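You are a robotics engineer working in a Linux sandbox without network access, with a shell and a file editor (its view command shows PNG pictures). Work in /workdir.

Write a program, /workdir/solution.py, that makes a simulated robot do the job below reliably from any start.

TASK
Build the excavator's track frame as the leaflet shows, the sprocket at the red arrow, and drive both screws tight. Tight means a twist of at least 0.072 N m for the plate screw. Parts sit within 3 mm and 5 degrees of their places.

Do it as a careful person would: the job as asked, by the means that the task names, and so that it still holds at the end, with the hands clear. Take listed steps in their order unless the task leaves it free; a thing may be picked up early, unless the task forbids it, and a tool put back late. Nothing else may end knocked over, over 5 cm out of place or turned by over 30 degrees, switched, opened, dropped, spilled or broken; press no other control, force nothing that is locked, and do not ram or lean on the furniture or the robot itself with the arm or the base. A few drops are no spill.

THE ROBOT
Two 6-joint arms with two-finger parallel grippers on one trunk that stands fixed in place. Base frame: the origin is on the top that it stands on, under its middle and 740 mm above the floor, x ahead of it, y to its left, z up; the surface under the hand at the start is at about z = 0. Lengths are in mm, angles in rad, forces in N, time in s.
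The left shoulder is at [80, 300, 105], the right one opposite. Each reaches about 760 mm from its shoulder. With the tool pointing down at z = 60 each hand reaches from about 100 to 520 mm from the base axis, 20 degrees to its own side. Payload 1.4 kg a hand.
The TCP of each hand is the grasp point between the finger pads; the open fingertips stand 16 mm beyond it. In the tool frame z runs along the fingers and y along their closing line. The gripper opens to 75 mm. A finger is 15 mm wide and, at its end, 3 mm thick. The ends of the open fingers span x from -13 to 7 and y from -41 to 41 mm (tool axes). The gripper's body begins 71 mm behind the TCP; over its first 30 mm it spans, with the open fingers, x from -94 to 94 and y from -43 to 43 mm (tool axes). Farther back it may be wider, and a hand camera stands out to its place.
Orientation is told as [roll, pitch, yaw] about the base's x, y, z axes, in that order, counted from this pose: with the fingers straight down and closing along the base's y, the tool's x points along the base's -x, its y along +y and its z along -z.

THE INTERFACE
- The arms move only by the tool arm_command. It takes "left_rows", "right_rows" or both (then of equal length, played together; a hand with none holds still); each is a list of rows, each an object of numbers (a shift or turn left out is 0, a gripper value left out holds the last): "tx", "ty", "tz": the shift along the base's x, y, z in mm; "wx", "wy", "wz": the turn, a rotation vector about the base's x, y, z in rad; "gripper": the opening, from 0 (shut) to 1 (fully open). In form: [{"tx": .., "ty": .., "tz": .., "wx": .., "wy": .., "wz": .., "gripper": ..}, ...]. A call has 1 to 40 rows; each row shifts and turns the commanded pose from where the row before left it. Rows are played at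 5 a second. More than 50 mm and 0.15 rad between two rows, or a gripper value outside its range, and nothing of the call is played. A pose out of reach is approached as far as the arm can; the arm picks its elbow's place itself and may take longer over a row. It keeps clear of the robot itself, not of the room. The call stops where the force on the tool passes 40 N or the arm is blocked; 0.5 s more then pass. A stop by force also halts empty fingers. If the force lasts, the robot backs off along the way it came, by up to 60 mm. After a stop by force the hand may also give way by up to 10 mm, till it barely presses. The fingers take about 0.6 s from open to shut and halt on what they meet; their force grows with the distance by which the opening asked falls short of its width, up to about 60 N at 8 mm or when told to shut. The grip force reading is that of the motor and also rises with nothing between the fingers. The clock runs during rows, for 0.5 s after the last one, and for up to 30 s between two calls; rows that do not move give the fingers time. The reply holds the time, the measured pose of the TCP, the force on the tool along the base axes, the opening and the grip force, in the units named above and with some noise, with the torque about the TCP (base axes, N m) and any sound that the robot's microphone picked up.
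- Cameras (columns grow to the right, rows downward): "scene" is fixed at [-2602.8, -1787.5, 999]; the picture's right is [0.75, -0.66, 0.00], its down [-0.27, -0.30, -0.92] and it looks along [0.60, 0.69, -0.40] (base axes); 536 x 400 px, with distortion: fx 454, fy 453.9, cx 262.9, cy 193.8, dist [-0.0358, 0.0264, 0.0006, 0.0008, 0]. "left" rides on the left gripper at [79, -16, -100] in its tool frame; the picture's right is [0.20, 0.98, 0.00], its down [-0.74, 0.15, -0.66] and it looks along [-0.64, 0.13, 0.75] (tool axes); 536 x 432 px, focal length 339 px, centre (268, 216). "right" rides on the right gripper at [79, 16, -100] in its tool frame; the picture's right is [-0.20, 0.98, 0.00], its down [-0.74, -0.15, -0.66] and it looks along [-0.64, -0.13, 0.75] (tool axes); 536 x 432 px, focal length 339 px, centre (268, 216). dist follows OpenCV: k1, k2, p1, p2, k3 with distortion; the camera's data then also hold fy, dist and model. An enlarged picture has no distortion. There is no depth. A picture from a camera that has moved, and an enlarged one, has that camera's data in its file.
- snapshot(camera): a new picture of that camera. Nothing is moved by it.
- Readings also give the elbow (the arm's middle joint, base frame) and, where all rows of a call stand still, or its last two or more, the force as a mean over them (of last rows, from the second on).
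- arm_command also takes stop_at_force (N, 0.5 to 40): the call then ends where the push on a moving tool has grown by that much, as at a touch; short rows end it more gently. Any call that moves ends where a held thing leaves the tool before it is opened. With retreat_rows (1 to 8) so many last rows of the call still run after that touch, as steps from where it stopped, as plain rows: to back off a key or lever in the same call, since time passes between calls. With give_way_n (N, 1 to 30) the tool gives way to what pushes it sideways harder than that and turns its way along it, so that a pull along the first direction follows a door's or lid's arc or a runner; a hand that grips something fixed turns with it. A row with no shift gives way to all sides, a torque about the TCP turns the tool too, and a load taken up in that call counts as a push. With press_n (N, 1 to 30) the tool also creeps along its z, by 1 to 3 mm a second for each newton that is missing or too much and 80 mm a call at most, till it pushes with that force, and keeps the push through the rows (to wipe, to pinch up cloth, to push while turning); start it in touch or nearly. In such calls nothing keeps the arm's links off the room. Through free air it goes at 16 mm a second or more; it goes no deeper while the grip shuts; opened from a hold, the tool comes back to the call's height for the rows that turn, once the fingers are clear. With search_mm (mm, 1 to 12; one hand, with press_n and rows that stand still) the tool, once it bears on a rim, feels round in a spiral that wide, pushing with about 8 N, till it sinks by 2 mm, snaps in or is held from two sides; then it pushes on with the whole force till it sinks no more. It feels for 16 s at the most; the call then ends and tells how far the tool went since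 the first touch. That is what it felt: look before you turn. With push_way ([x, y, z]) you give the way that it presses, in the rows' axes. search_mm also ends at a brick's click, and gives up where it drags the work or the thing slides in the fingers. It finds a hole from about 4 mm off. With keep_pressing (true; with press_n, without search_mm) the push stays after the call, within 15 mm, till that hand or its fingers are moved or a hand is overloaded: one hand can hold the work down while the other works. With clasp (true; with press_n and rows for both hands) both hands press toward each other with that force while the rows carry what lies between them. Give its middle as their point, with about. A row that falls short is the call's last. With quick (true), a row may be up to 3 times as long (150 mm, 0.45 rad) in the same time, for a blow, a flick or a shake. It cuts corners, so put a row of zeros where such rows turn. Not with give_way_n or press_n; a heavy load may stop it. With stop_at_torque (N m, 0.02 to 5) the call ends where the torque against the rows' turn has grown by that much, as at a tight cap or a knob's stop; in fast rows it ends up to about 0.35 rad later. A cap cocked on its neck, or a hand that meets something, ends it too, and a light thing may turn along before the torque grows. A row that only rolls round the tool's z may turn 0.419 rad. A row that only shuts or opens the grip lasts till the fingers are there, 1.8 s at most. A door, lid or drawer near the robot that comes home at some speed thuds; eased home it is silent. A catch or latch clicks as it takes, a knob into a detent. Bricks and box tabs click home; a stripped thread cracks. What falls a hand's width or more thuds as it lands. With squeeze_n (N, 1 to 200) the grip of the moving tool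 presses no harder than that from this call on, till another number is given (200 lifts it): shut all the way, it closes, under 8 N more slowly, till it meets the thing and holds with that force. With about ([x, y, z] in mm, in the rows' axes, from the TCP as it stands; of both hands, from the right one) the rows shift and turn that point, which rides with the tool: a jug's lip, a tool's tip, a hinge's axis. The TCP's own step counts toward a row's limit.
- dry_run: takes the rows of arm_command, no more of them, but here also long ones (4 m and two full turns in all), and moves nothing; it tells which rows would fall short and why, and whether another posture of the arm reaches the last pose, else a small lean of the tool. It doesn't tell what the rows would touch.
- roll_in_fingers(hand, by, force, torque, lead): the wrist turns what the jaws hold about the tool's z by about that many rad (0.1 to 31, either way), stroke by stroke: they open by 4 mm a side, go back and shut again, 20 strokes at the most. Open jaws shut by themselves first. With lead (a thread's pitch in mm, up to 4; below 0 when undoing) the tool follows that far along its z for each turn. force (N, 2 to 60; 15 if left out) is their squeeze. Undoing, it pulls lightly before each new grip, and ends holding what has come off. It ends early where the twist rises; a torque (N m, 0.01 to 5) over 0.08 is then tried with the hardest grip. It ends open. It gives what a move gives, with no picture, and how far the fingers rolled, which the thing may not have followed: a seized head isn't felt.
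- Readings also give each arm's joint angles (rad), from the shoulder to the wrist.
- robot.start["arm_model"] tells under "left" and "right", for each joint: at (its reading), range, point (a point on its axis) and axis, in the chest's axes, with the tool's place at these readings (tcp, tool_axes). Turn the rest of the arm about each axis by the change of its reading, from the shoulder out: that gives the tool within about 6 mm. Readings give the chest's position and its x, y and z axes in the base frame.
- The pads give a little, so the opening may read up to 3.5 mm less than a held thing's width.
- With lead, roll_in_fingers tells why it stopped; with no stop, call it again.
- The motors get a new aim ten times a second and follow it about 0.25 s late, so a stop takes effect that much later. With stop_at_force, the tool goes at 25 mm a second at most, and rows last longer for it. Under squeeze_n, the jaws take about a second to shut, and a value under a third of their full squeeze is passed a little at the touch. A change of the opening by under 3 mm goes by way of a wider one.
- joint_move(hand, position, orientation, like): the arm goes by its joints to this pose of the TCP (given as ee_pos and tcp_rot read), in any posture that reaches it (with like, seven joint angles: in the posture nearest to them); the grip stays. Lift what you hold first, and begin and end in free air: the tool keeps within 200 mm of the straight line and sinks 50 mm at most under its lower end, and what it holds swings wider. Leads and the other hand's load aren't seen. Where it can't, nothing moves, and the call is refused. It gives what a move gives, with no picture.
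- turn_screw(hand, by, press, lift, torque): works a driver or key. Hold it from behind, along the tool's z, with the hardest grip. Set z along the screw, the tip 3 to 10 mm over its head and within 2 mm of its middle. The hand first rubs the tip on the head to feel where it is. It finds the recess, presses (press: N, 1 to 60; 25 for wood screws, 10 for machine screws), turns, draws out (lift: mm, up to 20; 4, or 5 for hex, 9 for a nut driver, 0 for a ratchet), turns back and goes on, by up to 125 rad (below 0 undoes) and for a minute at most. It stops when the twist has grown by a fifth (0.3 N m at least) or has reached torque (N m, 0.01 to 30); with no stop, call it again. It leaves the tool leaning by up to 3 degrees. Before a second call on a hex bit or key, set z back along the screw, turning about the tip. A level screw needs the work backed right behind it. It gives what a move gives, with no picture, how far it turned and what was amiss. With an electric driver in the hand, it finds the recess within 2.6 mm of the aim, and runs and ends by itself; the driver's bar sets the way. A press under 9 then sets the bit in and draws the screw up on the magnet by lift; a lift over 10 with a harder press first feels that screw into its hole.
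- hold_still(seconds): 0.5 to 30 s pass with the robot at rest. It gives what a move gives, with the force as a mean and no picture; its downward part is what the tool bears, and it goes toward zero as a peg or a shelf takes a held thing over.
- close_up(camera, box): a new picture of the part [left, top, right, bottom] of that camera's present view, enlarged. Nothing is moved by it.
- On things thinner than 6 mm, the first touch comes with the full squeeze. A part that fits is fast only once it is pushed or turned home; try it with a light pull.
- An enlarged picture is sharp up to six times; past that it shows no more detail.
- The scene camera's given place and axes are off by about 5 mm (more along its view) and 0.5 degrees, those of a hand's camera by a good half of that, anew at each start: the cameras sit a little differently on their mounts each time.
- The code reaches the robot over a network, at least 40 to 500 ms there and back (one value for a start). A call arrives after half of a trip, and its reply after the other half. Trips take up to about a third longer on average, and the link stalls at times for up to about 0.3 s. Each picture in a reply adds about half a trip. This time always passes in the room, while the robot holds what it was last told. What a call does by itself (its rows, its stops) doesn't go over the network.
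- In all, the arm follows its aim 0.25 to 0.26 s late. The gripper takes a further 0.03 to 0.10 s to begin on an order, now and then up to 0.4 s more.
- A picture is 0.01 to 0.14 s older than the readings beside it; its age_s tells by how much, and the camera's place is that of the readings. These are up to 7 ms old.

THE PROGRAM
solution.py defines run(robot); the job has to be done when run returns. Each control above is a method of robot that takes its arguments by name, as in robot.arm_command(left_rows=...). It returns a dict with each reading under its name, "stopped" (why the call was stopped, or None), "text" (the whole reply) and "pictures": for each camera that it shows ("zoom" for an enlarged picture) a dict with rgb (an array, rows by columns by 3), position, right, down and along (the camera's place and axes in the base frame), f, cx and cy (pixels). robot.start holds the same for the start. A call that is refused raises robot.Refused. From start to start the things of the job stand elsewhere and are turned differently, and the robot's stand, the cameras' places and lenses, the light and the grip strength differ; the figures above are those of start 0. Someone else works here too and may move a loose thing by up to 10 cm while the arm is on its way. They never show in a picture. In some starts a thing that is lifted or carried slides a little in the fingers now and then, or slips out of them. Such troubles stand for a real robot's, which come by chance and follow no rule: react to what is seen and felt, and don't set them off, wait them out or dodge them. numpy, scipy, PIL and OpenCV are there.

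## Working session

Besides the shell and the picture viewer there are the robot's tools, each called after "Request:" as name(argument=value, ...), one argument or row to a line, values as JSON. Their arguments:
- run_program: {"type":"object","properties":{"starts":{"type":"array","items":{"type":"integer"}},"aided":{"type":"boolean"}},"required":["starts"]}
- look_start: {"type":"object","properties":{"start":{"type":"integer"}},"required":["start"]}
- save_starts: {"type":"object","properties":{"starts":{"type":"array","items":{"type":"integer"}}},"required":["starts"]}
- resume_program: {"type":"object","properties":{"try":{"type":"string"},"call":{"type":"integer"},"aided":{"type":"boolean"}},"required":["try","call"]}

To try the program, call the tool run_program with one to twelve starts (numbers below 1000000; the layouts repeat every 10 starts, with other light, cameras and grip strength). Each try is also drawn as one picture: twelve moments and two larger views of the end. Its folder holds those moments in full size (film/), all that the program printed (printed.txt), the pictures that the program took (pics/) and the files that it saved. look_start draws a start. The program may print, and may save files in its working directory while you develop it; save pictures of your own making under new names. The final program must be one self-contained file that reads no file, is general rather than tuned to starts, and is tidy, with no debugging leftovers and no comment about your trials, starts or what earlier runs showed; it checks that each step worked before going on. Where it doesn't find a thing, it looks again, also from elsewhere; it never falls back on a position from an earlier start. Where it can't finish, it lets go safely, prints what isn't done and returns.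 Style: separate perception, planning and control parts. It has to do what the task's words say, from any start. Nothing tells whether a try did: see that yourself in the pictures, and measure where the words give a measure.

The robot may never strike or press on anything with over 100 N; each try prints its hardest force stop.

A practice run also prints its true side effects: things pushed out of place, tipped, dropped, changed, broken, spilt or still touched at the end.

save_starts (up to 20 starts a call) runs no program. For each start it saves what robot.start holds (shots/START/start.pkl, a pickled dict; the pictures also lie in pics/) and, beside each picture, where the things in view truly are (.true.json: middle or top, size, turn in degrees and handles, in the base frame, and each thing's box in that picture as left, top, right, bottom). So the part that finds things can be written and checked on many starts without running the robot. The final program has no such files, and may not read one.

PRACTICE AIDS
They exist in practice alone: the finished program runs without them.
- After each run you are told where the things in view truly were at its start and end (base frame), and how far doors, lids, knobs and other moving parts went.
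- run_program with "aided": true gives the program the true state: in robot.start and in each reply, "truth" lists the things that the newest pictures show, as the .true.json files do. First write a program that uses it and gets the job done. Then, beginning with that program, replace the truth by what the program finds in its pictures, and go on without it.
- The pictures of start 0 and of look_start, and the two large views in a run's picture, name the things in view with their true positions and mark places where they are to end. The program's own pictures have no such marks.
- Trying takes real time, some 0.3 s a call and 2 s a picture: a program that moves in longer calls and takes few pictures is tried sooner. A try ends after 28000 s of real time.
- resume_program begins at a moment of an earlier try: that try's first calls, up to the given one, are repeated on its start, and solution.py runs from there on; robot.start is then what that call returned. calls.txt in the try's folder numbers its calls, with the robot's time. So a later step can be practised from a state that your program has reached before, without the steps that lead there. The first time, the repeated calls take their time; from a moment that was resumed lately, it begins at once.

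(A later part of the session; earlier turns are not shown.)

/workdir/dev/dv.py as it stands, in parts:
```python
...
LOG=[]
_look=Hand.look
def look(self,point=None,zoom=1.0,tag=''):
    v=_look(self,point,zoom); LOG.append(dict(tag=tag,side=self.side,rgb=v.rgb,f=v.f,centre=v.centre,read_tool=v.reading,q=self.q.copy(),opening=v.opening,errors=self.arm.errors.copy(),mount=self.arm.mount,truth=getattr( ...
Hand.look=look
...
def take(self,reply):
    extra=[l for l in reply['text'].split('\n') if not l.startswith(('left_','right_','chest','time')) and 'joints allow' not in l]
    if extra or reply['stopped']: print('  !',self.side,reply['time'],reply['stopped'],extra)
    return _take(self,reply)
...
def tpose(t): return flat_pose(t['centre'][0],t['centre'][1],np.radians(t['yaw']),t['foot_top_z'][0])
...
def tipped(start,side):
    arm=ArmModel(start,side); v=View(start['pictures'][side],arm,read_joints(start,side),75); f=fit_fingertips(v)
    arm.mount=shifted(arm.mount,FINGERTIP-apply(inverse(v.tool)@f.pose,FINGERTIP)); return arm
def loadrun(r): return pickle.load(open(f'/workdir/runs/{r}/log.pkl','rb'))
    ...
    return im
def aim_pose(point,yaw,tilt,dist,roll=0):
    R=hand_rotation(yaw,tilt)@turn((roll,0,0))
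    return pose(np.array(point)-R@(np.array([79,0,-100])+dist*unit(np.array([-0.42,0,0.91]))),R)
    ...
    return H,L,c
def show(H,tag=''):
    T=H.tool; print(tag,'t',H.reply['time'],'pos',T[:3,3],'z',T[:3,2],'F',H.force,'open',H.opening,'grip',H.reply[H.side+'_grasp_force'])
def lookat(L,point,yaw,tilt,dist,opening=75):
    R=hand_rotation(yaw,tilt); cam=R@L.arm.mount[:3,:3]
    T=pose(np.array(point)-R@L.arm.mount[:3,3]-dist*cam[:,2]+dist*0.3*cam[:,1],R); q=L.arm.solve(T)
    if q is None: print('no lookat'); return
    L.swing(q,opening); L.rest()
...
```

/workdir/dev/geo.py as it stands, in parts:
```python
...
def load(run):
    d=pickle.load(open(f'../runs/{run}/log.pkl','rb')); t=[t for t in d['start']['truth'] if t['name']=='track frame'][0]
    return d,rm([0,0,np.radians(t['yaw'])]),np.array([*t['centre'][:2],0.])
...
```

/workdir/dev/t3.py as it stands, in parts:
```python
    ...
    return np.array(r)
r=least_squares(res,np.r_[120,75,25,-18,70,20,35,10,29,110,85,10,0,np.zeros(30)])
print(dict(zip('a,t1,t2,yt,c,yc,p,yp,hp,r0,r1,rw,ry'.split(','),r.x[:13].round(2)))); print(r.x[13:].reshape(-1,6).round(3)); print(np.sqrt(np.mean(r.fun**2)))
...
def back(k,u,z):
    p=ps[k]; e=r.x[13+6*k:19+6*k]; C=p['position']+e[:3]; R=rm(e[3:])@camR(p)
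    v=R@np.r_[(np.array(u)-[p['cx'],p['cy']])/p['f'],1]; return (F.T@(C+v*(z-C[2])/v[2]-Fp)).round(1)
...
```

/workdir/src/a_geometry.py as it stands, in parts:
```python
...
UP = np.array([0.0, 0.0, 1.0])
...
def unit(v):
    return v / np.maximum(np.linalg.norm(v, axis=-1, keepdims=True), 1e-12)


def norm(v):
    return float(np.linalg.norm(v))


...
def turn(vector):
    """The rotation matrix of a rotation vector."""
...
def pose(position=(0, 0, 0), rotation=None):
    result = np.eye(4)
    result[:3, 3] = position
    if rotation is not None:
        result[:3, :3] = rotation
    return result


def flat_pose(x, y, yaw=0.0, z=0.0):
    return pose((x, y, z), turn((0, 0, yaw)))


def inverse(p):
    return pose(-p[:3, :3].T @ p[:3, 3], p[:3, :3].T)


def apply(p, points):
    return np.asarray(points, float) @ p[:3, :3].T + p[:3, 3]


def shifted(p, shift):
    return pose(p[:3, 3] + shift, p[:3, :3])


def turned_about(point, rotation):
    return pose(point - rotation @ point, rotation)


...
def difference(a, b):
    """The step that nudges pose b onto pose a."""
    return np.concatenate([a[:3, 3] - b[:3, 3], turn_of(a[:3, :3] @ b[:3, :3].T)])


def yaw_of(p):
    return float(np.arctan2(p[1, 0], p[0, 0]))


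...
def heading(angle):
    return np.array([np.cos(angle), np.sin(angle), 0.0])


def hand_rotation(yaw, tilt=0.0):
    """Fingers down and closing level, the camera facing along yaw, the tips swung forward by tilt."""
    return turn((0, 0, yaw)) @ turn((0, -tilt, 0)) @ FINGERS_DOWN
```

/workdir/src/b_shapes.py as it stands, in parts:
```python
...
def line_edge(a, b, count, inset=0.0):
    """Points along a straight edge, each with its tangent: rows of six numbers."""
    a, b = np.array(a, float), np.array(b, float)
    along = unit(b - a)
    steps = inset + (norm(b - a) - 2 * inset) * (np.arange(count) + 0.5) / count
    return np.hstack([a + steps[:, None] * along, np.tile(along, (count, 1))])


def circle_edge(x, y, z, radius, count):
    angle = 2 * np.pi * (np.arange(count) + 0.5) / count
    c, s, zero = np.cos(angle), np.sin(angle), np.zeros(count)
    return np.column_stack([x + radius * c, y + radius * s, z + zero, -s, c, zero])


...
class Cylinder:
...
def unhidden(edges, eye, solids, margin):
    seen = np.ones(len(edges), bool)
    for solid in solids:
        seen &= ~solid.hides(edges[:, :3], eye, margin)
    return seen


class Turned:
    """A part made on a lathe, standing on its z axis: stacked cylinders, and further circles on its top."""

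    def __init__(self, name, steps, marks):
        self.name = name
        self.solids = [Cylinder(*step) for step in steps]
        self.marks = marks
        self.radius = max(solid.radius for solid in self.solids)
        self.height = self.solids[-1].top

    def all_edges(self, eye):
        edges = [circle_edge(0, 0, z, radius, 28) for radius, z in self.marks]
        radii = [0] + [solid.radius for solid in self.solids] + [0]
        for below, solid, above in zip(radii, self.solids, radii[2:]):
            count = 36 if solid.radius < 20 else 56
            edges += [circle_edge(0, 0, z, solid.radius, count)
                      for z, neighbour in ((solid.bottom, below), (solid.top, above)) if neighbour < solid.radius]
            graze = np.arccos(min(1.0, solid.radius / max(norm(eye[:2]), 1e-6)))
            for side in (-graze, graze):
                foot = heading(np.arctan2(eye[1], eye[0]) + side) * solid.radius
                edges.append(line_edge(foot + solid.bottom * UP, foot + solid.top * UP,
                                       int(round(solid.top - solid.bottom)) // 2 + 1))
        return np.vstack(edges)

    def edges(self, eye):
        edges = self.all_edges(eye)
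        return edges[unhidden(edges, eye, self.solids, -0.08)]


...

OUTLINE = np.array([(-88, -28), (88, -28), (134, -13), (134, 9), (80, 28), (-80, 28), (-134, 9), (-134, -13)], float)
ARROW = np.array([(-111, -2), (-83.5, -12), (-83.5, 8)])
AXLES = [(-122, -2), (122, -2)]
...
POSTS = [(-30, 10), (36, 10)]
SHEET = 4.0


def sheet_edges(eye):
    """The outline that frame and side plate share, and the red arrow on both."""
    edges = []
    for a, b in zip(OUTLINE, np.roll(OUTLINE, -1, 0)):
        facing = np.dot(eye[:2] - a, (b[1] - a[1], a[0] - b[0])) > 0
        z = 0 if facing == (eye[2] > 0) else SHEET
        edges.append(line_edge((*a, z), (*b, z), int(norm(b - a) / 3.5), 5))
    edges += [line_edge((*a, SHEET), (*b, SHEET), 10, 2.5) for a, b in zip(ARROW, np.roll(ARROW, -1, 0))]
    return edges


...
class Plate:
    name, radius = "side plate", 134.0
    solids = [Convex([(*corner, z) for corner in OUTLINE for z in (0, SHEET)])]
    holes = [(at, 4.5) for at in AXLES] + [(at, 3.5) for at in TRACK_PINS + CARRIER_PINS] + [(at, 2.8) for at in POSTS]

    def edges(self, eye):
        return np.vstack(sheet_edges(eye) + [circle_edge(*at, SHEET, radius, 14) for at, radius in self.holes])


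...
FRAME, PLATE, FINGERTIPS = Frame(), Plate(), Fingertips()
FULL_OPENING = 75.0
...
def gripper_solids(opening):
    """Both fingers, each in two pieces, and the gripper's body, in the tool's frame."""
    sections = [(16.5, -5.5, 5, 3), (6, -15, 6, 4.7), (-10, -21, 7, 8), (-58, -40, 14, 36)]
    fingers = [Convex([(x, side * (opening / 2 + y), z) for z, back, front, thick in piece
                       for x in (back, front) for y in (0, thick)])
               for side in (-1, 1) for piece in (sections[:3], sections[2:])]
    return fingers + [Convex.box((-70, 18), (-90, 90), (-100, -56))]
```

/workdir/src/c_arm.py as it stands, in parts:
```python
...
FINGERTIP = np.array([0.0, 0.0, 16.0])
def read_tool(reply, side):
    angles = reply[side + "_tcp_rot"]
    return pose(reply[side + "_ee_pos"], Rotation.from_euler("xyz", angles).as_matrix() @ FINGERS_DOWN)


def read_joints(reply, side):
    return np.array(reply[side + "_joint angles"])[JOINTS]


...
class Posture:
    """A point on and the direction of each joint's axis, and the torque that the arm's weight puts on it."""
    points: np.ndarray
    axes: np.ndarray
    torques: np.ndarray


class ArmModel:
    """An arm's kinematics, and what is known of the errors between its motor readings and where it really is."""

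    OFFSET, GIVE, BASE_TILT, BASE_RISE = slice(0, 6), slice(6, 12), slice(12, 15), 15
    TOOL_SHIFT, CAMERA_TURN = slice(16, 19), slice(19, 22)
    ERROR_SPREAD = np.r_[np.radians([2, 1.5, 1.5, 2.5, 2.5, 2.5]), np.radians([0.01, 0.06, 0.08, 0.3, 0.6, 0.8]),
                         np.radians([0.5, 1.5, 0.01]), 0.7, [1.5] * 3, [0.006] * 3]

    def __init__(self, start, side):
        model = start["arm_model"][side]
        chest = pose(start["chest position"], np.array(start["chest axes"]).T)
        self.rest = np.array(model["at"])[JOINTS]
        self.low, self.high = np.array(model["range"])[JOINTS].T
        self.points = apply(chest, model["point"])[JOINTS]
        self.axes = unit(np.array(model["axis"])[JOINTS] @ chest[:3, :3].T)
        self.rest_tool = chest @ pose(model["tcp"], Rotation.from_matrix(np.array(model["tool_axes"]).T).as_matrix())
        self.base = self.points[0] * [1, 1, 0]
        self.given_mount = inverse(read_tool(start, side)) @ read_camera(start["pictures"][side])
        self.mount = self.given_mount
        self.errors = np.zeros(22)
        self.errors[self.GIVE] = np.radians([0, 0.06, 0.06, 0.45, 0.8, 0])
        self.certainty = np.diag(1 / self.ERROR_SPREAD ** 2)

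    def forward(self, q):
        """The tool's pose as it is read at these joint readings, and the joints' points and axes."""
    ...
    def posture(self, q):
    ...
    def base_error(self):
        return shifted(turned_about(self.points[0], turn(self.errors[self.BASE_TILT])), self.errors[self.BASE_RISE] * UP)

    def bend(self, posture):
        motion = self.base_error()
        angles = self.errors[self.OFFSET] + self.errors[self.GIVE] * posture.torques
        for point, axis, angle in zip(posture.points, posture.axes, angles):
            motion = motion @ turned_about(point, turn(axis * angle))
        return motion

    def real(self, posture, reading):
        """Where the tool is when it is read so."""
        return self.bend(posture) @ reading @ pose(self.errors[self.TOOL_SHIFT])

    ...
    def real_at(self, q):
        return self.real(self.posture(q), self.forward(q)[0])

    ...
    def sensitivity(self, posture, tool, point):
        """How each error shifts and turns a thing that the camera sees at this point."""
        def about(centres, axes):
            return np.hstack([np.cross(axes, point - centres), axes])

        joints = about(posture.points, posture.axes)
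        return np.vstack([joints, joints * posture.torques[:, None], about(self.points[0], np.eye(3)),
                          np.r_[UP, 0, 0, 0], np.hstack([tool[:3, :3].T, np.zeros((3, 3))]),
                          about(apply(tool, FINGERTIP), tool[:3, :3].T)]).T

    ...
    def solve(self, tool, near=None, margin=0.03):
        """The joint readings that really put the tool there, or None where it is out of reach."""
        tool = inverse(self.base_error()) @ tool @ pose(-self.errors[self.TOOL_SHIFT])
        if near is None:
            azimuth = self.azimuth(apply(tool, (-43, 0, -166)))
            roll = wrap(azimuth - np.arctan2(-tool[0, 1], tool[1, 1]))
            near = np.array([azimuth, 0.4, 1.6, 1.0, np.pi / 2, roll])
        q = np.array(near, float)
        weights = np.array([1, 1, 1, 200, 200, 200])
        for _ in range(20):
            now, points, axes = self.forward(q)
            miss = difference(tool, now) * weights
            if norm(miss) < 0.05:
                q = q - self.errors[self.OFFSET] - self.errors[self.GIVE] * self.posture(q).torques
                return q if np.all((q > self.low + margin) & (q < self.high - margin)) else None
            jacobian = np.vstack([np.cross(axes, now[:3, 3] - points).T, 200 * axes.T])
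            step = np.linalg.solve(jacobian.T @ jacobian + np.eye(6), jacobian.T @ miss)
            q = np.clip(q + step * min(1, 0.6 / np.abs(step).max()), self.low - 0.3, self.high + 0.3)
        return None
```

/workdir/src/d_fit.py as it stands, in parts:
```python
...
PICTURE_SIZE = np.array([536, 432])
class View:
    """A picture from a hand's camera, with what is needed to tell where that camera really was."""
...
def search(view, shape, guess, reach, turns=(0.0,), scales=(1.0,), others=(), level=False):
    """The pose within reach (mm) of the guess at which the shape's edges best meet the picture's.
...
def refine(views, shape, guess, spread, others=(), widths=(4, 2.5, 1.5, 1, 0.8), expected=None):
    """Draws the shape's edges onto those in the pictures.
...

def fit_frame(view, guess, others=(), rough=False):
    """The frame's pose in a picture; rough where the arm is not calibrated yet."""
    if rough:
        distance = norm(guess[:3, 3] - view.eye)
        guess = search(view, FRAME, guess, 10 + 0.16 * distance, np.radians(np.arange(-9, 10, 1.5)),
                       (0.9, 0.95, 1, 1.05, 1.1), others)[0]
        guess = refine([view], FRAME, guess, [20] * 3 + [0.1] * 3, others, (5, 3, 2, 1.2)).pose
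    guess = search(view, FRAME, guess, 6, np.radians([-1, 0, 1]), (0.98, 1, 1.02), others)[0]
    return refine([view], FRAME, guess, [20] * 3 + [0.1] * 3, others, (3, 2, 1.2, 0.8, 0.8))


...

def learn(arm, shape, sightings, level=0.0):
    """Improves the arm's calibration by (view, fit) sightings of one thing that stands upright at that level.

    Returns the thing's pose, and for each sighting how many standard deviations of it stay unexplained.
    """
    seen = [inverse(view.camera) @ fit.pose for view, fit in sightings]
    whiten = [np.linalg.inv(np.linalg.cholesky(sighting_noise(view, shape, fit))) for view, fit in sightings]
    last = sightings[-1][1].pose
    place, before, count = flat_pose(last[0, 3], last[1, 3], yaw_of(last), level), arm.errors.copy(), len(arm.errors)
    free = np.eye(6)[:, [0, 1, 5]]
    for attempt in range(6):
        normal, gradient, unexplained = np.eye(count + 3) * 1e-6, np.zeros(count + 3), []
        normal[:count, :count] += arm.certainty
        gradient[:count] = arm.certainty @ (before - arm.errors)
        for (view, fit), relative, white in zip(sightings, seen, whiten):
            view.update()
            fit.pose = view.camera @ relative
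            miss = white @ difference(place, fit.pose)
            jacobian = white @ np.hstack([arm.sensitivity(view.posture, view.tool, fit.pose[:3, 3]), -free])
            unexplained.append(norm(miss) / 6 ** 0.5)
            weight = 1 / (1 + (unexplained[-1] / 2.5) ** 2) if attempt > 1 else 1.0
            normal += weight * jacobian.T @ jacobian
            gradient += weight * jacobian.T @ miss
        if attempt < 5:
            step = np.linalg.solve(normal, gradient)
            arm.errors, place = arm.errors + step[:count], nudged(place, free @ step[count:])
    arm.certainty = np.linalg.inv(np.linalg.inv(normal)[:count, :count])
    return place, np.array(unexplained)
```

View /tmp/a.png

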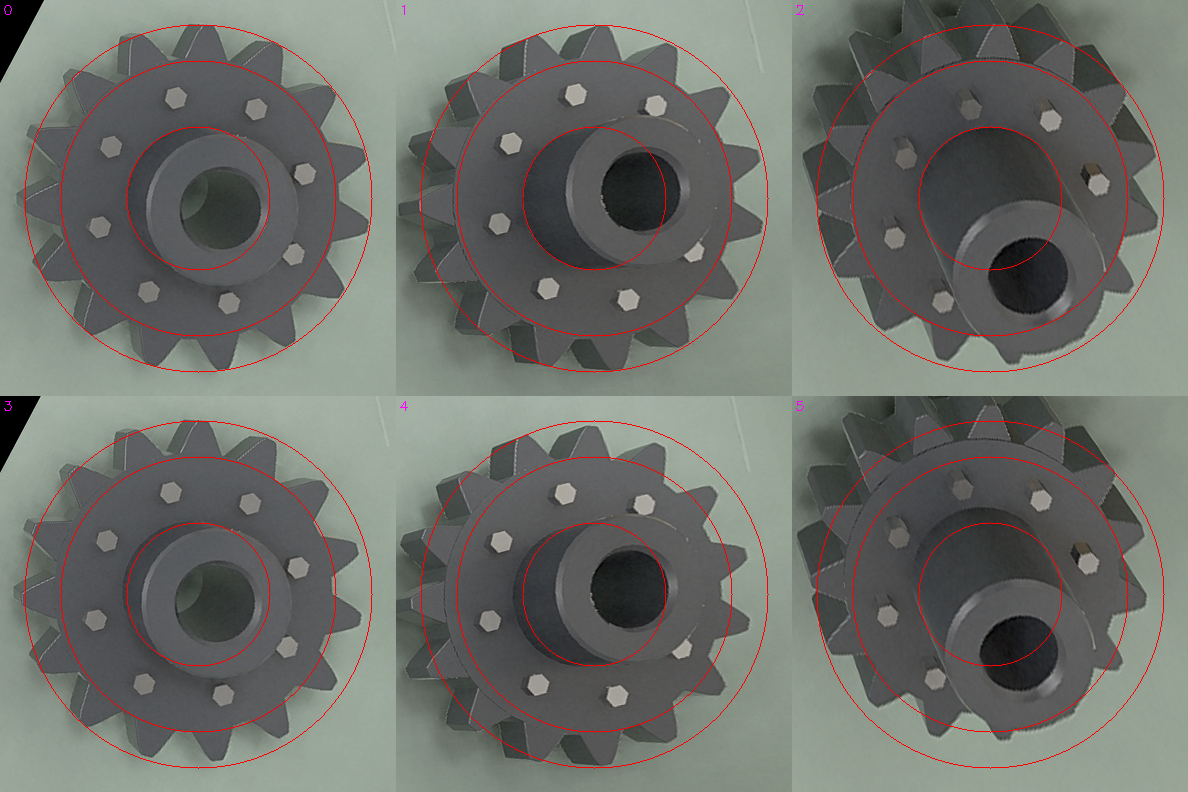

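```bash
cd /workdir/src; python - <<'E'
s=open('b_shapes.py').read()
a=s.index('class Turned:'); b=s.index('OUTLINE = ')
s=s[:a]+'''def prism_edges(sides, bottom, top, eye, spacing, inset):
    """The silhouette of upright walls, each given by its two corners in counterclockwise order."""
    edges = []
    for a, b in sides:
        facing = np.dot(eye[:2] - a, (b[1] - a[1], a[0] - b[0])) > 0
        z = bottom if facing else top
        edges.append(line_edge((*a, z), (*b, z), int(norm(b - a) / spacing) + 1, inset))
    return edges


class Turned:
    """A part made on a lathe, standing on its z axis.

    steps are its stacked cylinders and marks further circles on its top; held with the fingertips at grip_level
    it is grip_width wide.
    """
    turns = (0.0,)

    def __init__(self, name, steps, marks, grip_level, grip_width):
        self.name, self.marks = name, marks
        self.grip_level, self.grip_width = grip_level, grip_width
        self.solids = [Cylinder(*step) for step in steps]
        self.radius = max(solid.radius for solid in self.solids)
        self.height = max(z for _, z in marks)

    def round_edges(self, eye, solids):
        edges = [circle_edge(0, 0, z, radius, 24) for radius, z in self.marks]
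        radii = [0] + [solid.radius for solid in solids] + [0]
        for below, solid, above in zip(radii, solids, radii[2:]):
            count = 36 if solid.radius < 20 else 56
            edges += [circle_edge(0, 0, z, solid.radius, count)
                      for z, neighbour in ((solid.bottom, below), (solid.top, above)) if neighbour < solid.radius]
            graze = np.arccos(min(1.0, solid.radius / max(norm(eye[:2]), 1e-6)))
            for side in (-graze, graze):
                foot = heading(np.arctan2(eye[1], eye[0]) + side) * solid.radius
                edges.append(line_edge(foot + solid.bottom * UP, foot + solid.top * UP,
                                       int(round(solid.top - solid.bottom)) // 2 + 1))
        return edges

    def edges(self, eye):
        edges = np.vstack(self.round_edges(eye, self.solids))
        return edges[unhidden(edges, eye, self.solids, -0.08)]


class Sprocket(Turned):
    turns = np.radians(np.arange(-12, 12, 2.4))
    tooth = np.array([(23.5, -3.4), (29, -1.1), (29, 1.1), (23.5, 3.4)])

    def __init__(self):
        super().__init__("drive sprocket", [(23, 5, 11), (12, 11, 19.5)], [(6.95, 20), (6.25, 19.3)], 14, 24)
        self.radius = 29.0
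        teeth = [self.tooth @ turn(UP * angle)[:2, :2] for angle in np.radians(np.arange(0, 360, 24))]
        self.sides = [side for tooth in teeth for side in zip(tooth, tooth[1:])]

    def edges(self, eye):
        edges = np.vstack(self.round_edges(eye, self.solids[1:]) + prism_edges(self.sides, 5, 10.8, eye, 2.5, 0.3))
        return edges[unhidden(edges, eye, self.solids, -0.08)]


BUSH = Turned("axle bush", [(9.5, 0, 3), (6, 3, 22.2)], [(4.75, 23), (4.2, 22.45)], 9, 12)
TRACK_ROLLER = Turned("track roller", [(12, 0.4, 2.9), (10.2, 2.9, 20), (12, 20, 22.5)], [(4, 23), (3.3, 22.3)], 10, 24)
CARRIER_ROLLER = Turned("carrier roller", [(8, 0.4, 8), (7, 8, 15), (8, 15, 22.5)], [(7.5, 23), (4, 23), (3.3, 22.3)],
                        10, 16)
IDLER = Turned("idler wheel", [(24, 0.4, 7), (26.5, 7, 13), (24, 13, 19.6)], [(6.95, 20), (6.25, 19.3)], 4, 53)
SPROCKET = Sprocket()
SCREW = Turned("plate screw", [(2.5, 0.5, 12), (4.6, 12, 14.8)], [(3.7, 15.7), (2.9, 15.7)], 9.5, 9)

'''+s[b:]
a=s.index('    edges = []\n    for a, b in zip(OUTLINE'); b=s.index('    edges += [line_edge((*a, SHEET)')
s=s[:a]+'    edges = prism_edges(zip(OUTLINE, np.roll(OUTLINE, -1, 0)), 0, SHEET, eye, 3.5, 5)\n'+s[b:]
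s=s.replace("[(at, 4.5) for at in AXLES] + [(at, 3.5) for","[(at, 4.3) for at in AXLES] + [(at, 3.4) for")
s=s.replace("(-10, -21, 7, 8), (-58, -40, 14, 36)]","(-10, -22, 6, 8), (-58, -44, 6, 34)]").replace("Convex.box((-70, 18), (-90, 90), (-100, -56))","Convex.box((-75, 6), (-90, 90), (-100, -56))")
s=s.replace("SHEET = 4.0\n","SHEET, FLANGE, AXLE_TOP, PIN_TOP, POST_TOP = 4.0, 3.0, 36.0, 33.0, 28.0\n")
open('b_shapes.py','w').write(s)

s=open('c_arm.py').read()
s=s.replace('''    OFFSET, GIVE, BASE_TILT, BASE_RISE = slice(0, 6), slice(6, 12), slice(12, 15), 15
    TOOL_SHIFT, CAMERA_TURN = slice(16, 19), slice(19, 22)
    ERROR_SPREAD = np.r_[np.radians([2, 1.5, 1.5, 2.5, 2.5, 2.5]), np.radians([0.01, 0.06, 0.08, 0.3, 0.6, 0.8]),
                         np.radians([0.5, 1.5, 0.01]), 0.7, [1.5] * 3, [0.006] * 3]
''','''    OFFSET, GIVE, SLACK = slice(0, 6), slice(6, 12), slice(12, 18)
    BASE_TURN, BASE_SHIFT, TOOL_SHIFT, CAMERA_TURN = slice(18, 21), slice(21, 24), slice(24, 27), slice(27, 30)
    ERROR_SPREAD = np.r_[np.radians([2, 1.5, 1.5, 2.5, 2.5, 2.5]), np.radians([0.01, 0.06, 0.08, 0.3, 0.6, 0.8]),
                         np.radians([0.01, 0.1, 0.1, 0.15, 0.15, 0.15]), np.radians([0.5, 1.5, 0.01]), 8, 8, 0.7,
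                         [1.5] * 3, [0.006] * 3]
''').replace("np.zeros(22)","np.zeros(30)")
s=s.replace("turn(self.errors[self.BASE_TILT])), self.errors[self.BASE_RISE] * UP)","turn(self.errors[self.BASE_TURN])), self.errors[self.BASE_SHIFT])")
s=s.replace('''        angles = self.errors[self.OFFSET] + self.errors[self.GIVE] * posture.torques
        for point, axis, angle in zip(posture.points, posture.axes, angles):''','''        for point, axis, angle in zip(posture.points, posture.axes, self.joint_errors(posture)):''')
s=s.replace('''    def bend(self''','''    def joint_errors(self, posture):
        return self.errors[self.OFFSET] + self.errors[self.GIVE] * posture.torques + self.errors[self.SLACK] * posture.leans

    def bend(self''')
s=s.replace("q = q - self.errors[self.OFFSET] - self.errors[self.GIVE] * self.posture(q).torques","q = q - self.joint_errors(self.posture(q))")
s=s.replace('''    torques: np.ndarray
''','''    torques: np.ndarray

    @property
    def leans(self):
        """To which side of its slack each joint is pressed, from -1 to 1."""
        return np.tanh(8 * self.torques)
''')
s=s.replace('''        return np.vstack([joints, joints * posture.torques[:, None], about(self.points[0], np.eye(3)),
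                          np.r_[UP, 0, 0, 0], np.hstack([tool[:3, :3].T, np.zeros((3, 3))]),
                          about(apply(tool, FINGERTIP), tool[:3, :3].T)]).T''','''        return np.vstack([joints, joints * posture.torques[:, None], joints * posture.leans[:, None],
                          about(self.points[0], np.eye(3)), np.eye(3, 6), tool[:3, :3].T @ np.eye(3, 6),
                          about(apply(tool, FINGERTIP), tool[:3, :3].T)]).T''')
open('c_arm.py','w').write(s)

s=open('d_fit.py').read()
s=s.replace('''def learn(arm, shape, sightings, level=0.0):
    """Improves the arm's calibration by (view, fit) sightings of one thing that stands upright at that level.

''','''def learn(arm, shape, sightings, level=0.0, known=None):
    """Improves the arm's calibration by (view, fit) sightings of one thing that stands upright at that level.

    known is its pose where the other arm has measured it.
''')
s=s.replace('''    place, before, count = flat_pose(last[0, 3], last[1, 3], yaw_of(last), level), arm.errors.copy(), len(arm.errors)
    free = np.eye(6)[:, [0, 1, 5]]
''','''    place = flat_pose(last[0, 3], last[1, 3], yaw_of(last), level) if known is None else known
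    free = np.eye(6)[:, [0, 1, 5]] * (known is None)
    before, count = arm.errors.copy(), len(arm.errors)
''')
s=s.replace('''def fit_frame(view, guess, others=(), rough=False):
    """The frame's pose in a picture; rough where the arm is not calibrated yet."""
    if rough:
        distance = norm(guess[:3, 3] - view.eye)
        guess = search(view, FRAME, guess, 10 + 0.16 * distance, np.radians(np.arange(-9, 10, 1.5)),
                       (0.9, 0.95, 1, 1.05, 1.1), others)[0]
        guess = refine([view], FRAME, guess, [20] * 3 + [0.1] * 3, others, (5, 3, 2, 1.2)).pose
    guess = search(view, FRAME, guess, 6, np.radians([-1, 0, 1]), (0.98, 1, 1.02), others)[0]
    return refine([view], FRAME, guess, [20] * 3 + [0.1] * 3, others, (3, 2, 1.2, 0.8, 0.8))
''','''def fit_sheet_freely(view, shape, guess, others=()):
    """The pose of the frame or the plate in a picture of an arm whose calibration can't be trusted yet."""
    spread = [20] * 3 + [0.1] * 3
    guess = search(view, shape, guess, 10 + 0.16 * norm(guess[:3, 3] - view.eye), np.radians(np.arange(-9, 10, 1.5)),
                   (0.9, 0.95, 1, 1.05, 1.1), others)[0]
    guess = refine([view], shape, guess, spread, others, (5, 3, 2, 1.2)).pose
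    guess = search(view, shape, guess, 6, np.radians([-1, 0, 1]), (0.98, 1, 1.02), others)[0]
    return refine([view], shape, guess, spread, others, (3, 2, 1.2, 0.8, 0.8))


def fit_lying(views, shape, guess, reach, turns, others=()):
    """The pose of a thing that rests level near the guess, searched in the first picture and refined in all."""
    guess = search(views[0], shape, guess, reach, turns, others=others, level=True)[0]
    return refine(views, shape, guess, [5, 5, 1.0, 0.006, 0.006, 0.1], others)


def fit_held(view, shape, guess):
    """The pose of a part between the fingers, where it may have slid or swung about their closing line."""
    across = view.tool[:3, 1]
    spread = np.zeros((6, 6))
    spread[:3, :3] = 2.0 ** 2 * np.eye(3) - (2.0 ** 2 - 0.5 ** 2) * np.outer(across, across)
    spread[3:, 3:] = 0.02 ** 2 * np.eye(3) + 0.04 ** 2 * np.outer(across, across) + np.outer(guess[:3, 2], guess[:3, 2])
    best = None
    for swing in (0, -0.15, 0.15, -0.3, 0.3):
        swung = turned_about(apply(guess, UP * shape.height * 0.7), turn(across * swing)) @ guess
        found = search(view, shape, swung, 5, (0.0,))[0]
        fit = refine([view], shape, found, spread, widths=(5, 3.5, 2.5, 1.5, 1, 0.8),
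                     expected=pose(found[:3, 3], swung[:3, :3]))
        if best is None or fit.share > best.share + 0.03:
            best = fit
        if best.share > 0.8:
            break
    return best
''')
open('d_fit.py','w').write(s)
E
cat > f_plan.py <<'E'
from d_fit import *
# ======================================================================================================
# Planning: room for the arm, its ways, its grasps and the places to look from
# ======================================================================================================

TRAVEL_LEVEL = 75.0
ROOMY = 25.0
FOLDED = np.array([0.0, -0.3, 1.5, 1.48, np.pi / 2, 0.0])
FINGER_BALLS = np.array([(-3.5, 1.7, 14, 2), (3, 1.7, 14, 2), (-12, 2.3, 6, 2.5), (-4, 2.3, 6, 2.5), (3, 2.3, 6, 2.5),
                         (-17, 4, -8, 4), (-7, 4, -8, 4), (2, 4, -8, 4), (-20, 8, -24, 9), (-3, 8, -24, 9),
                         (-26, 13, -44, 14), (-7, 13, -44, 14)])
BODY_BALLS = np.array([(x, y, -79, 23) for x in (-52, -16) for y in (-62, -21, 21, 62)]
                      + [(-66, 0, -92, 28), (-43, 0, -118, 44), (-43, 0, -165, 40), (25, 0, -115, 24),
                         (76, -14, -108, 26), (76, 14, -108, 26)], float)
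LINK_BALLS = [(1, 0.6, 32), (2, 0, 40), (2, 0.25, 32), (2, 0.5, 32), (2, 0.75, 32), (3, 0, 40), (4, 0, 38)]


def arm_balls(arm, q, opening, load=()):
    """Balls (x, y, z, radius) that fill the fingers, the load (given in the tool's frame), the hand and the arm."""
    reading, points, _ = arm.forward(q + arm.errors[arm.OFFSET])
    base = arm.base_error()
    fingers = [(FINGER_BALLS + (0, opening / 2, 0, 0)) * (1, side, 1, 1) for side in (-1, 1)]
    hand = np.vstack(fingers + [np.reshape(load, (-1, 4)), BODY_BALLS])
    links = [(*apply(base, points[i] + part * (points[i + 1] - points[i])), radius) for i, part, radius in LINK_BALLS]
    return np.vstack([np.column_stack([apply(base @ reading, hand[:, :3]), hand[:, 3]]), links])


def clearance(balls, columns):
    """The least gap between the balls and upright columns (x, y, radius, top) or, behind the fingers, the table."""
    across = np.hypot(balls[:, :1] - columns[:, 0], balls[:, 1:2] - columns[:, 1]) - columns[:, 2]
    above = balls[:, 2:3] - columns[:, 3]
    gaps = np.where((across > 0) & (above > 0), np.hypot(across, above), np.maximum(across, above)) - balls[:, 3:]
    large = balls[balls[:, 3] > 20]
    return float(min(gaps.min(), (large[:, 2] - large[:, 3]).min()))


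def plan_way(arm, start, goal, opening, columns, load=()):
    """Joint readings to pass through on the way to the goal, and the least gap on that way."""
    def gap(a, b):
        least = np.inf
        for part in np.linspace(0, 1, int(np.abs(b - a).max() / 0.06) + 3)[1:-1]:
            balls = arm_balls(arm, a + part * (b - a), opening, load)
            least = min(least, clearance(balls, columns), (balls[:, 2] - balls[:, 3]).min() - 15)
        return least

    def drawn_in(q, part):
        return q + part * (FOLDED - q) * (0, 1, 1, 1, 1, 0)

    ends = [min(clearance(arm_balls(arm, q, opening, load), columns), ROOMY) for q in (start, goal)]
    ways = [[], [drawn_in((start + goal) / 2, 0.4)], [drawn_in(start, 0.5), drawn_in(goal, 0.5)],
            [drawn_in(start, 1), drawn_in(goal, 1)]]
    ways += [[drawn_in(start, 1), np.r_[azimuth, FOLDED[1:5], roll], drawn_in(goal, 1)]
             for azimuth, roll in ((start[0], goal[5]), (goal[0], start[5]), (start[0], 0), (goal[0], 0))]
    best = None
    for way in ways:
        way = way + [goal]
        least = min(gap(a, b) for a, b in zip([start] + way, way))
        if best is None or least > best[1] + 2:
            best = way, least
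        if least > 0.7 * min(ends):
            break
    return best


@dataclass
class Grasp:
    """A way to hold a thing: the tool's pose on it, and how good that is."""
    tool: np.ndarray
    tilt: float
    gap: float
    merit: float


def tips_at(point, rotation):
    return pose(np.asarray(point) - rotation @ FINGERTIP, rotation)


def raised_to(tool, level):
    """The tool's pose straight above, with the fingertips at that level."""
    return shifted(tool, (level - apply(tool, FINGERTIP)[2]) * UP)


def judge_grasp(arm, tool, tilt, opening, columns, lift=TRAVEL_LEVEL):
    """The grasp with its merit, or None where the arm can't come straight down to it from the lift level."""
    low = arm.solve(tool)
    high = None if low is None else arm.solve(raised_to(tool, lift), low)
    if high is None:
        return None
    gap = min(clearance(arm_balls(arm, low + part * (high - low), opening), columns) for part in (0, 0.3, 1))
    slack = min(np.minimum(q - arm.low, arm.high - q).min() for q in (low, high))
    return Grasp(tool, tilt, gap, min(gap, 6) * 2 + min(gap, 15) * 0.5 - 14 * abs(tilt) - 1.2 * abs(low[5])
                 + 10 * min(slack, 0.15))


def plan_grasps(arm, point, opening, columns, tilts=(0, 0.15, 0.3, 0.45, 0.6, -0.2, -0.4), yaws=None):
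    """The grasps with the fingertips at that point, best first."""
    yaws = arm.azimuth(point) + np.radians(np.arange(-120, 121, 15)) if yaws is None else yaws
    grasps = [judge_grasp(arm, tips_at(point, hand_rotation(yaw, tilt)), tilt, opening, columns)
              for tilt in tilts for yaw in yaws]
    return sorted(filter(None, grasps), key=lambda grasp: -grasp.merit)


def aimed_at(arm, point, rotation, distance, rise=0.3):
    """The tool's pose that has the point at that distance, in the part of the picture that the fingers leave free."""
    camera = pose(rotation=rotation) @ arm.mount
    return pose(point - camera[:3, 3] - distance * unit(camera[:3, 2] - rise * camera[:3, 1]), rotation)


def plan_views(arm, points, columns, margin, distances=(170, 230, 320), lowest=TRAVEL_LEVEL):
    """Joint readings from which the camera looks at one of the points with room to spare, from many sides."""
    views = []
    turns = itertools.product(np.radians([0, -35, 35, -70, 70, -105, 105]), (0, 0.25, 0.5, -0.3), (0, -0.45, 0.45))
    for index, ((yaw, tilt, roll), distance) in enumerate(itertools.product(turns, distances)):
        point = points[index % len(points)]
        rotation = hand_rotation(arm.azimuth(point) + yaw, tilt) @ turn((roll, 0, 0))
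        tool = aimed_at(arm, point, rotation, distance)
        q = arm.solve(tool, margin=0.06) if apply(tool, FINGERTIP)[2] > lowest else None
        if q is not None and clearance(arm_balls(arm, q, 0), columns) > margin:
            eye = apply(tool, arm.mount[:3, 3])
            line = np.linspace(point, eye, 12)[3:]
            if clearance(np.column_stack([line, np.full(len(line), 21)]), columns) > -10:
                views.append((q, point))
    return views


def most_telling(arm, views, work, count):
    """The few of these (q, point) views of one thing that best pin the tool down in the working postures."""
    size = len(arm.errors)

    def lesson(q, point):
        tool = arm.real_at(q)
        distance = norm(apply(tool, arm.mount[:3, 3]) - point)
        rows = np.hstack([arm.sensitivity(arm.posture(q), tool, point), -np.eye(6)[:, [0, 1, 5]]])
        rows /= np.r_[[0.003 * distance] * 3, [0.005] * 3][:, None]
        return rows.T @ rows

    def concern(q):
        tool = arm.real_at(q)
        rows = arm.sensitivity(arm.posture(q), tool, tool[:3, 3])[2:5] * np.array([[1], [150], [150]])
        return np.pad(rows.T @ rows, (0, 3))

    lessons, concerns = [lesson(*view) for view in views], sum(concern(q) for q in work)
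    certainty, chosen = np.pad(arm.certainty, (0, 3)) + 1e-6 * np.eye(size + 3), []
    for _ in range(min(count, len(views))):
        best = min(set(range(len(views))) - set(chosen),
                   key=lambda i: np.trace(np.linalg.solve(certainty + lessons[i], concerns)))
        certainty = certainty + lessons[best]
        chosen.append(best)
    return sorted((views[i] for i in chosen), key=lambda view: view[0][5])


def working_postures(arm):
    """A spread of the postures in which the arm picks things up."""
    inward = -np.sign(arm.base[1])
    tools = [tips_at(arm.base + radius * heading(azimuth * inward) + 10 * UP, hand_rotation(azimuth * inward + yaw, tilt))
             for azimuth in (-0.6, 0.3, 1.2) for radius, tilt in ((170, 0), (300, 0), (420, 0), (500, 0.35))
             for yaw in (-1, 0, 1)]
    return [q for q in map(arm.solve, tools) if q is not None]
E
cat > g_hand.py <<'E'
from f_plan import *
# ======================================================================================================
# Control: one hand
# ======================================================================================================

ROW_KEYS = ("tx", "ty", "tz", "wx", "wy", "wz")
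STILL = np.zeros(6)


class Hand:
    """Moves one arm in the room's true coordinates, and takes its pictures."""

    def __init__(self, robot, side):
        self.robot, self.side = robot, side
        self.arm = ArmModel(robot.start, side)
        self.focal = robot.start["pictures"][side]["f"]
        self.take(robot.start)

    def take(self, reply):
        self.reply = reply
        self.q = read_joints(reply, self.side)
        self.read = read_tool(reply, self.side)
        self.opening = reply[self.side + "_opening"]
        self.force = np.array(reply[self.side + "_contact_force"])
        return reply

    @property
    def tool(self):
        return self.arm.real(self.arm.posture(self.q), self.read)

    def play(self, steps, opening=None, **options):
        """Plays rows of shifts and turns; returns why they were stopped, or None."""
        rows = [dict(zip(ROW_KEYS, map(float, step))) for step in steps]
        if opening is not None:
            rows[0]["gripper"] = float(np.clip(opening / FULL_OPENING, 0, 1))
        for first in range(0, len(rows), 40):
            reply = self.take(self.robot.arm_command(**{self.side + "_rows": rows[first:first + 40]}, **options))
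            if reply["stopped"]:
                return reply["stopped"]
        return None

    def follow(self, readings, opening=None, **options):
        """Goes through poses that are given as the motors will read them."""
        return self.play([difference(b, a) for a, b in zip([self.read] + readings, readings)], opening, **options)

    def swing(self, way, opening=None, pace=1.0):
        """Goes through these joint readings with all joints moving evenly."""
        readings = []
        for start, goal in zip([self.q] + way, way):
            samples = [self.arm.forward(q)[0] for q in np.linspace(start, goal, 9)]
            steps = np.array([difference(b, a) for a, b in zip(samples, samples[1:])])
            longest = np.maximum(np.linalg.norm(steps[:, :3], axis=1) / 40, np.linalg.norm(steps[:, 3:], axis=1) / 0.12)
            count = int(8 * longest.max() / pace) + 1
            readings += [self.arm.forward(q)[0] for q in np.linspace(start, goal, count + 1)[1:]]
        return self.follow(readings + readings[-1:] * 2, opening)

    def reading_for(self, tool):
        q = self.arm.solve(tool, self.q, margin=-0.1)
        return self.arm.reading(self.arm.posture(self.q if q is None else q), tool)

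    def line(self, tool, stride=20.0, opening=None, **options):
        """Goes to a pose in a straight line, by stride mm a row."""
        whole = difference(self.reading_for(tool), self.read)
        count = int(max(norm(whole[:3]) / stride, norm(whole[3:]) / min(0.12, 0.01 * stride))) + 1
        return self.play([whole / count] * count, opening, **options)

    def miss(self, tool, point=FINGERTIP):
        """How far the given point of the tool is from where that pose has it."""
        return apply(tool, point) - apply(self.tool, point)

    def settle(self, tool, point=FINGERTIP, within=0.4, tries=8):
        """Works against friction and sag until the given point of the tool is where that pose has it."""
        target = self.reading_for(tool)
        for _ in range(tries):
            step, off = difference(target, self.read), norm(self.miss(tool, point))
            if off < within and norm(step[3:]) < 0.008:
                break
            self.play([step * (0.8 if off > 2 else 0.6)])
        return norm(self.miss(tool, point))

    def lower(self, tool, point=FINGERTIP, stride=3.0, lean=6.0):
        """Sinks straight down to a pose in short steps, steering by the readings.

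        It gives up once lean mm of commanded way have brought it no deeper, and takes that push back.
        Returns the height that is left.
        """
        target, pushed = self.reading_for(tool), 0.0
        while (left := -self.miss(tool, point)[2]) > 0.4:
            if pushed > lean:
                self.play([np.r_[0, 0, 0.7 * pushed, 0, 0, 0]])
                break
            step = 0.7 * difference(target, self.read)
            step[:2] = np.clip(step[:2], -1.5, 1.5)
            step[2] = -min(max(0.8 * left, 0.8), stride)
            self.play([step])
            pushed = max(0.0, pushed - step[2] - 1.3 * (left + self.miss(tool, point)[2]))
        return left

    def grip(self, opening, squeeze=None):
        options = {} if squeeze is None else {"squeeze_n": squeeze}
        return self.play([STILL], opening, **options)

    def rest(self, seconds=0.5):
        self.take(self.robot.hold_still(seconds=seconds))

    def look(self, point=None, width=None):
        """A picture; given a point of the room, one that shows about width mm around it."""
        local = None if point is None else apply(inverse(self.tool @ self.arm.camera_on_tool), point)
        zoom = 1 if point is None else min(6.0, PICTURE_SIZE[1] * local[2] / self.focal / width)
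        if zoom < 1.05:
            reply, camera = self.robot.snapshot(camera=self.side), self.side
        else:
            half = PICTURE_SIZE / zoom / 2
            middle = np.clip(local[:2] / local[2] * self.focal + PICTURE_SIZE / 2, half, PICTURE_SIZE - half)
            box = [float(n) for n in np.r_[middle - half, middle + half]]
            reply, camera = self.robot.close_up(camera=self.side, box=box), "zoom"
        self.take(reply)
        return View(reply["pictures"][camera], self.arm, self.q, self.opening)
E
cd ../dev; python - <<'E'
s=open('dv.py').read()
s=s.replace("def look(self,point=None,zoom=1.0,tag=''):\n    v=_look(self,point,zoom)","def look(self,point=None,width=None,tag=''):\n    v=_look(self,point,width); tag=tag or sys._getframe(1).f_code.co_name")
s=s.replace("and 'joints allow' not in l]","and 'joints allow' not in l and 'of its own' not in l and l!='taken']")
s=s[:s.index("def aim_pose")]+s[s.index("def show("):s.index("def lookat")]
s+='''
TRACE=[]
_play=Hand.play
def play(self,steps,opening=None,**o):
    a=self.tool; r=_play(self,steps,opening,**o); TRACE.append(dict(by=sys._getframe(1).f_code.co_name,side=self.side,t=self.reply['time'],n=getattr(self.robot,'n',0),cmd=np.sum(steps,0),did=difference(self.tool,a),tip=apply(self.tool,FINGERTIP),F=self.force,op=self.opening,q=self.q,tool=self.tool)); return r
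Hand.play=play
def save(robot,**k): pickle.dump(dict(start=robot.start,pics=LOG,trace=TRACE,**k),open('log.pkl','wb'))
def true_columns(layout,skip=()):
    C=[(0,0,52,70),(0,0,25,900),(60,300,45,130),(60,-300,45,130)]
    for t in layout:
        if 'size' not in t or t['name'] in ('plate rest','track frame') or any(t is s for s in skip): continue
        T=tpose(t); a,b,h=t['size']; top=t['foot_top_z'][1]
        if a<60: C.append((*t['centre'][:2],a/2*(1.3 if 'electric' in t['name'] else 1),top)); continue
        for x in np.arange(-a/2+8,a/2,16):
            for y in np.arange(-b/2+8,b/2,16):
                p=apply(T,(x,y,0)); C.append((p[0],p[1],10,min(top,(y+b/2+8)*1.4) if 'leaflet' in t['name'] else top))
    return np.array(C,float)
LAY=pickle.load(open('/workdir/dev/layouts.pkl','rb'))
'''
open('dv.py','w').write(s)
E
cat > t6.py <<'E'
from dv import *
d=loadrun('008_start20')
for k in (0,5,2):
    arm=tipped(d['start'],'right'); F=tpose([t for t in LAY[k] if t['name']=='track frame'][0]); C=true_columns(LAY[k]); t=time.time()
    V=plan_views(arm,[apply(F,(x,0,10)) for x in (0,-50,50,20,-20)],C,40); t1=time.time(); W=working_postures(arm); ch=most_telling(arm,V,W,10); print(len(V),len(W),t1-t,time.time()-t1); print(np.array([np.r_[q,arm.real_at(q)[:3,3]] for q,p in ch]) if k==0 else '')
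arms={s:tipped(d['start'],s) for s in ('right','left')}
SH={s.name:s for s in (BUSH,TRACK_ROLLER,CARRIER_ROLLER,IDLER,SPROCKET,SCREW)}
for k in range(10):
    o=[]
    F=tpose([t for t in LAY[k] if t['name']=='track frame'][0])
    for t in LAY[k]:
        if t['name'] in SH:
            sh=SH[t['name']]; C=np.vstack([true_columns(LAY[k],[t])]+[(*apply(F,(c.x,c.y,0))[:2],c.radius,36) for c in FRAME.solids]); p=np.r_[t['centre'][:2],t['foot_top_z'][0]+sh.grip_level]
            for s in ('right','left'):
                G=plan_grasps(arms[s],p,sh.grip_width+12,C)
                if G and G[0].gap>2: 
                    if s=='left' or G[0].tilt or G[0].gap<8: o.append(f"{sh.name[:5]} {s[0]} t{G[0].tilt} g{G[0].gap:.0f}")
                    break
            else: o.append(f'{sh.name} NONE {p}')
    print(k,o)
E
time python t6.py
```

```text
43 36 0.35300207138061523 0.09352993965148926
[[  -0.     -0.25    2.13    1.33    1.08   -1.75  253.7  -259.99   99.5 ]
 [   0.54   -0.32    2.11    1.34    1.57   -1.68  249.28 -238.53  118.97]
 [   1.16   -0.5     2.34    0.95    1.88   -0.84  211.11 -157.62  107.05]
 [   1.26    0.25    1.75    1.38    2.05   -0.09  207.74  -99.97  106.52]
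 [  -0.25    0.08    1.96    1.4     1.12   -0.02  249.9  -274.72  108.55]
 [   0.74    0.06    1.77    1.29    1.57    0.01  241.18 -133.94  118.99]
 [   0.78   -0.98    2.22    1.39    1.67    0.17  129.88 -242.55  154.  ]
 [   0.4     0.22    1.68    1.42    1.34    0.87  271.12 -134.46  117.9 ]
 [   0.83    0.08    1.88    1.47    1.99    1.18  219.57 -170.2   100.9 ]
 [   1.47   -0.45    2.05    1.41    2.06    1.32  117.45 -133.74  154.01]]
17 36 0.3527822494506836 0.06877660751342773

71 36 0.3733351230621338 0.11710667610168457

0 ['plate r t0.15 g13', 'track r t0.6 g41', 'carri r t0.15 g15', 'track r t-0.2 g38']
1 ['track r t0.15 g54', 'plate r t0.45 g43', 'track r t0.15 g38']
2 ['axle  r t0.45 g48', 'idler r t0.45 g63', 'plate r t0.15 g46', 'track r t0.3 g51']
3 ['axle  l t0 g64', 'track r t0.6 g34', 'carri r t0.3 g45', 'plate r t0.15 g28', 'track l t0 g54']
4 ['track l t0.15 g20', 'plate r t0.15 g30', 'drive r t0.15 g68', 'track r t0.45 g49']
5 ['axle  r t-0.2 g9', 'idler r t-0.4 g16', 'track r t0.3 g61', 'track r t0.45 g33', 'track r t-0.2 g11']
6 ['axle  l t0 g87', 'plate r t0 g7', 'carri r t0.45 g34', 'axle  r t0.15 g85', 'track l t0 g68']
7 ['carri r t0 g7', 'plate r t0.15 g19', 'axle  r t0.3 g34', 'drive r t0.45 g73']
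8 ['track r t0.45 g38', 'track r t0.15 g31', 'track r t0.45 g29']
9 ['carri r t0.15 g22', 'plate r t-0.2 g20', 'plate r t0.6 g16', 'track r t0.3 g49']
real	0m57.366s
user	0m56.522s
sys	0m0.213s
```

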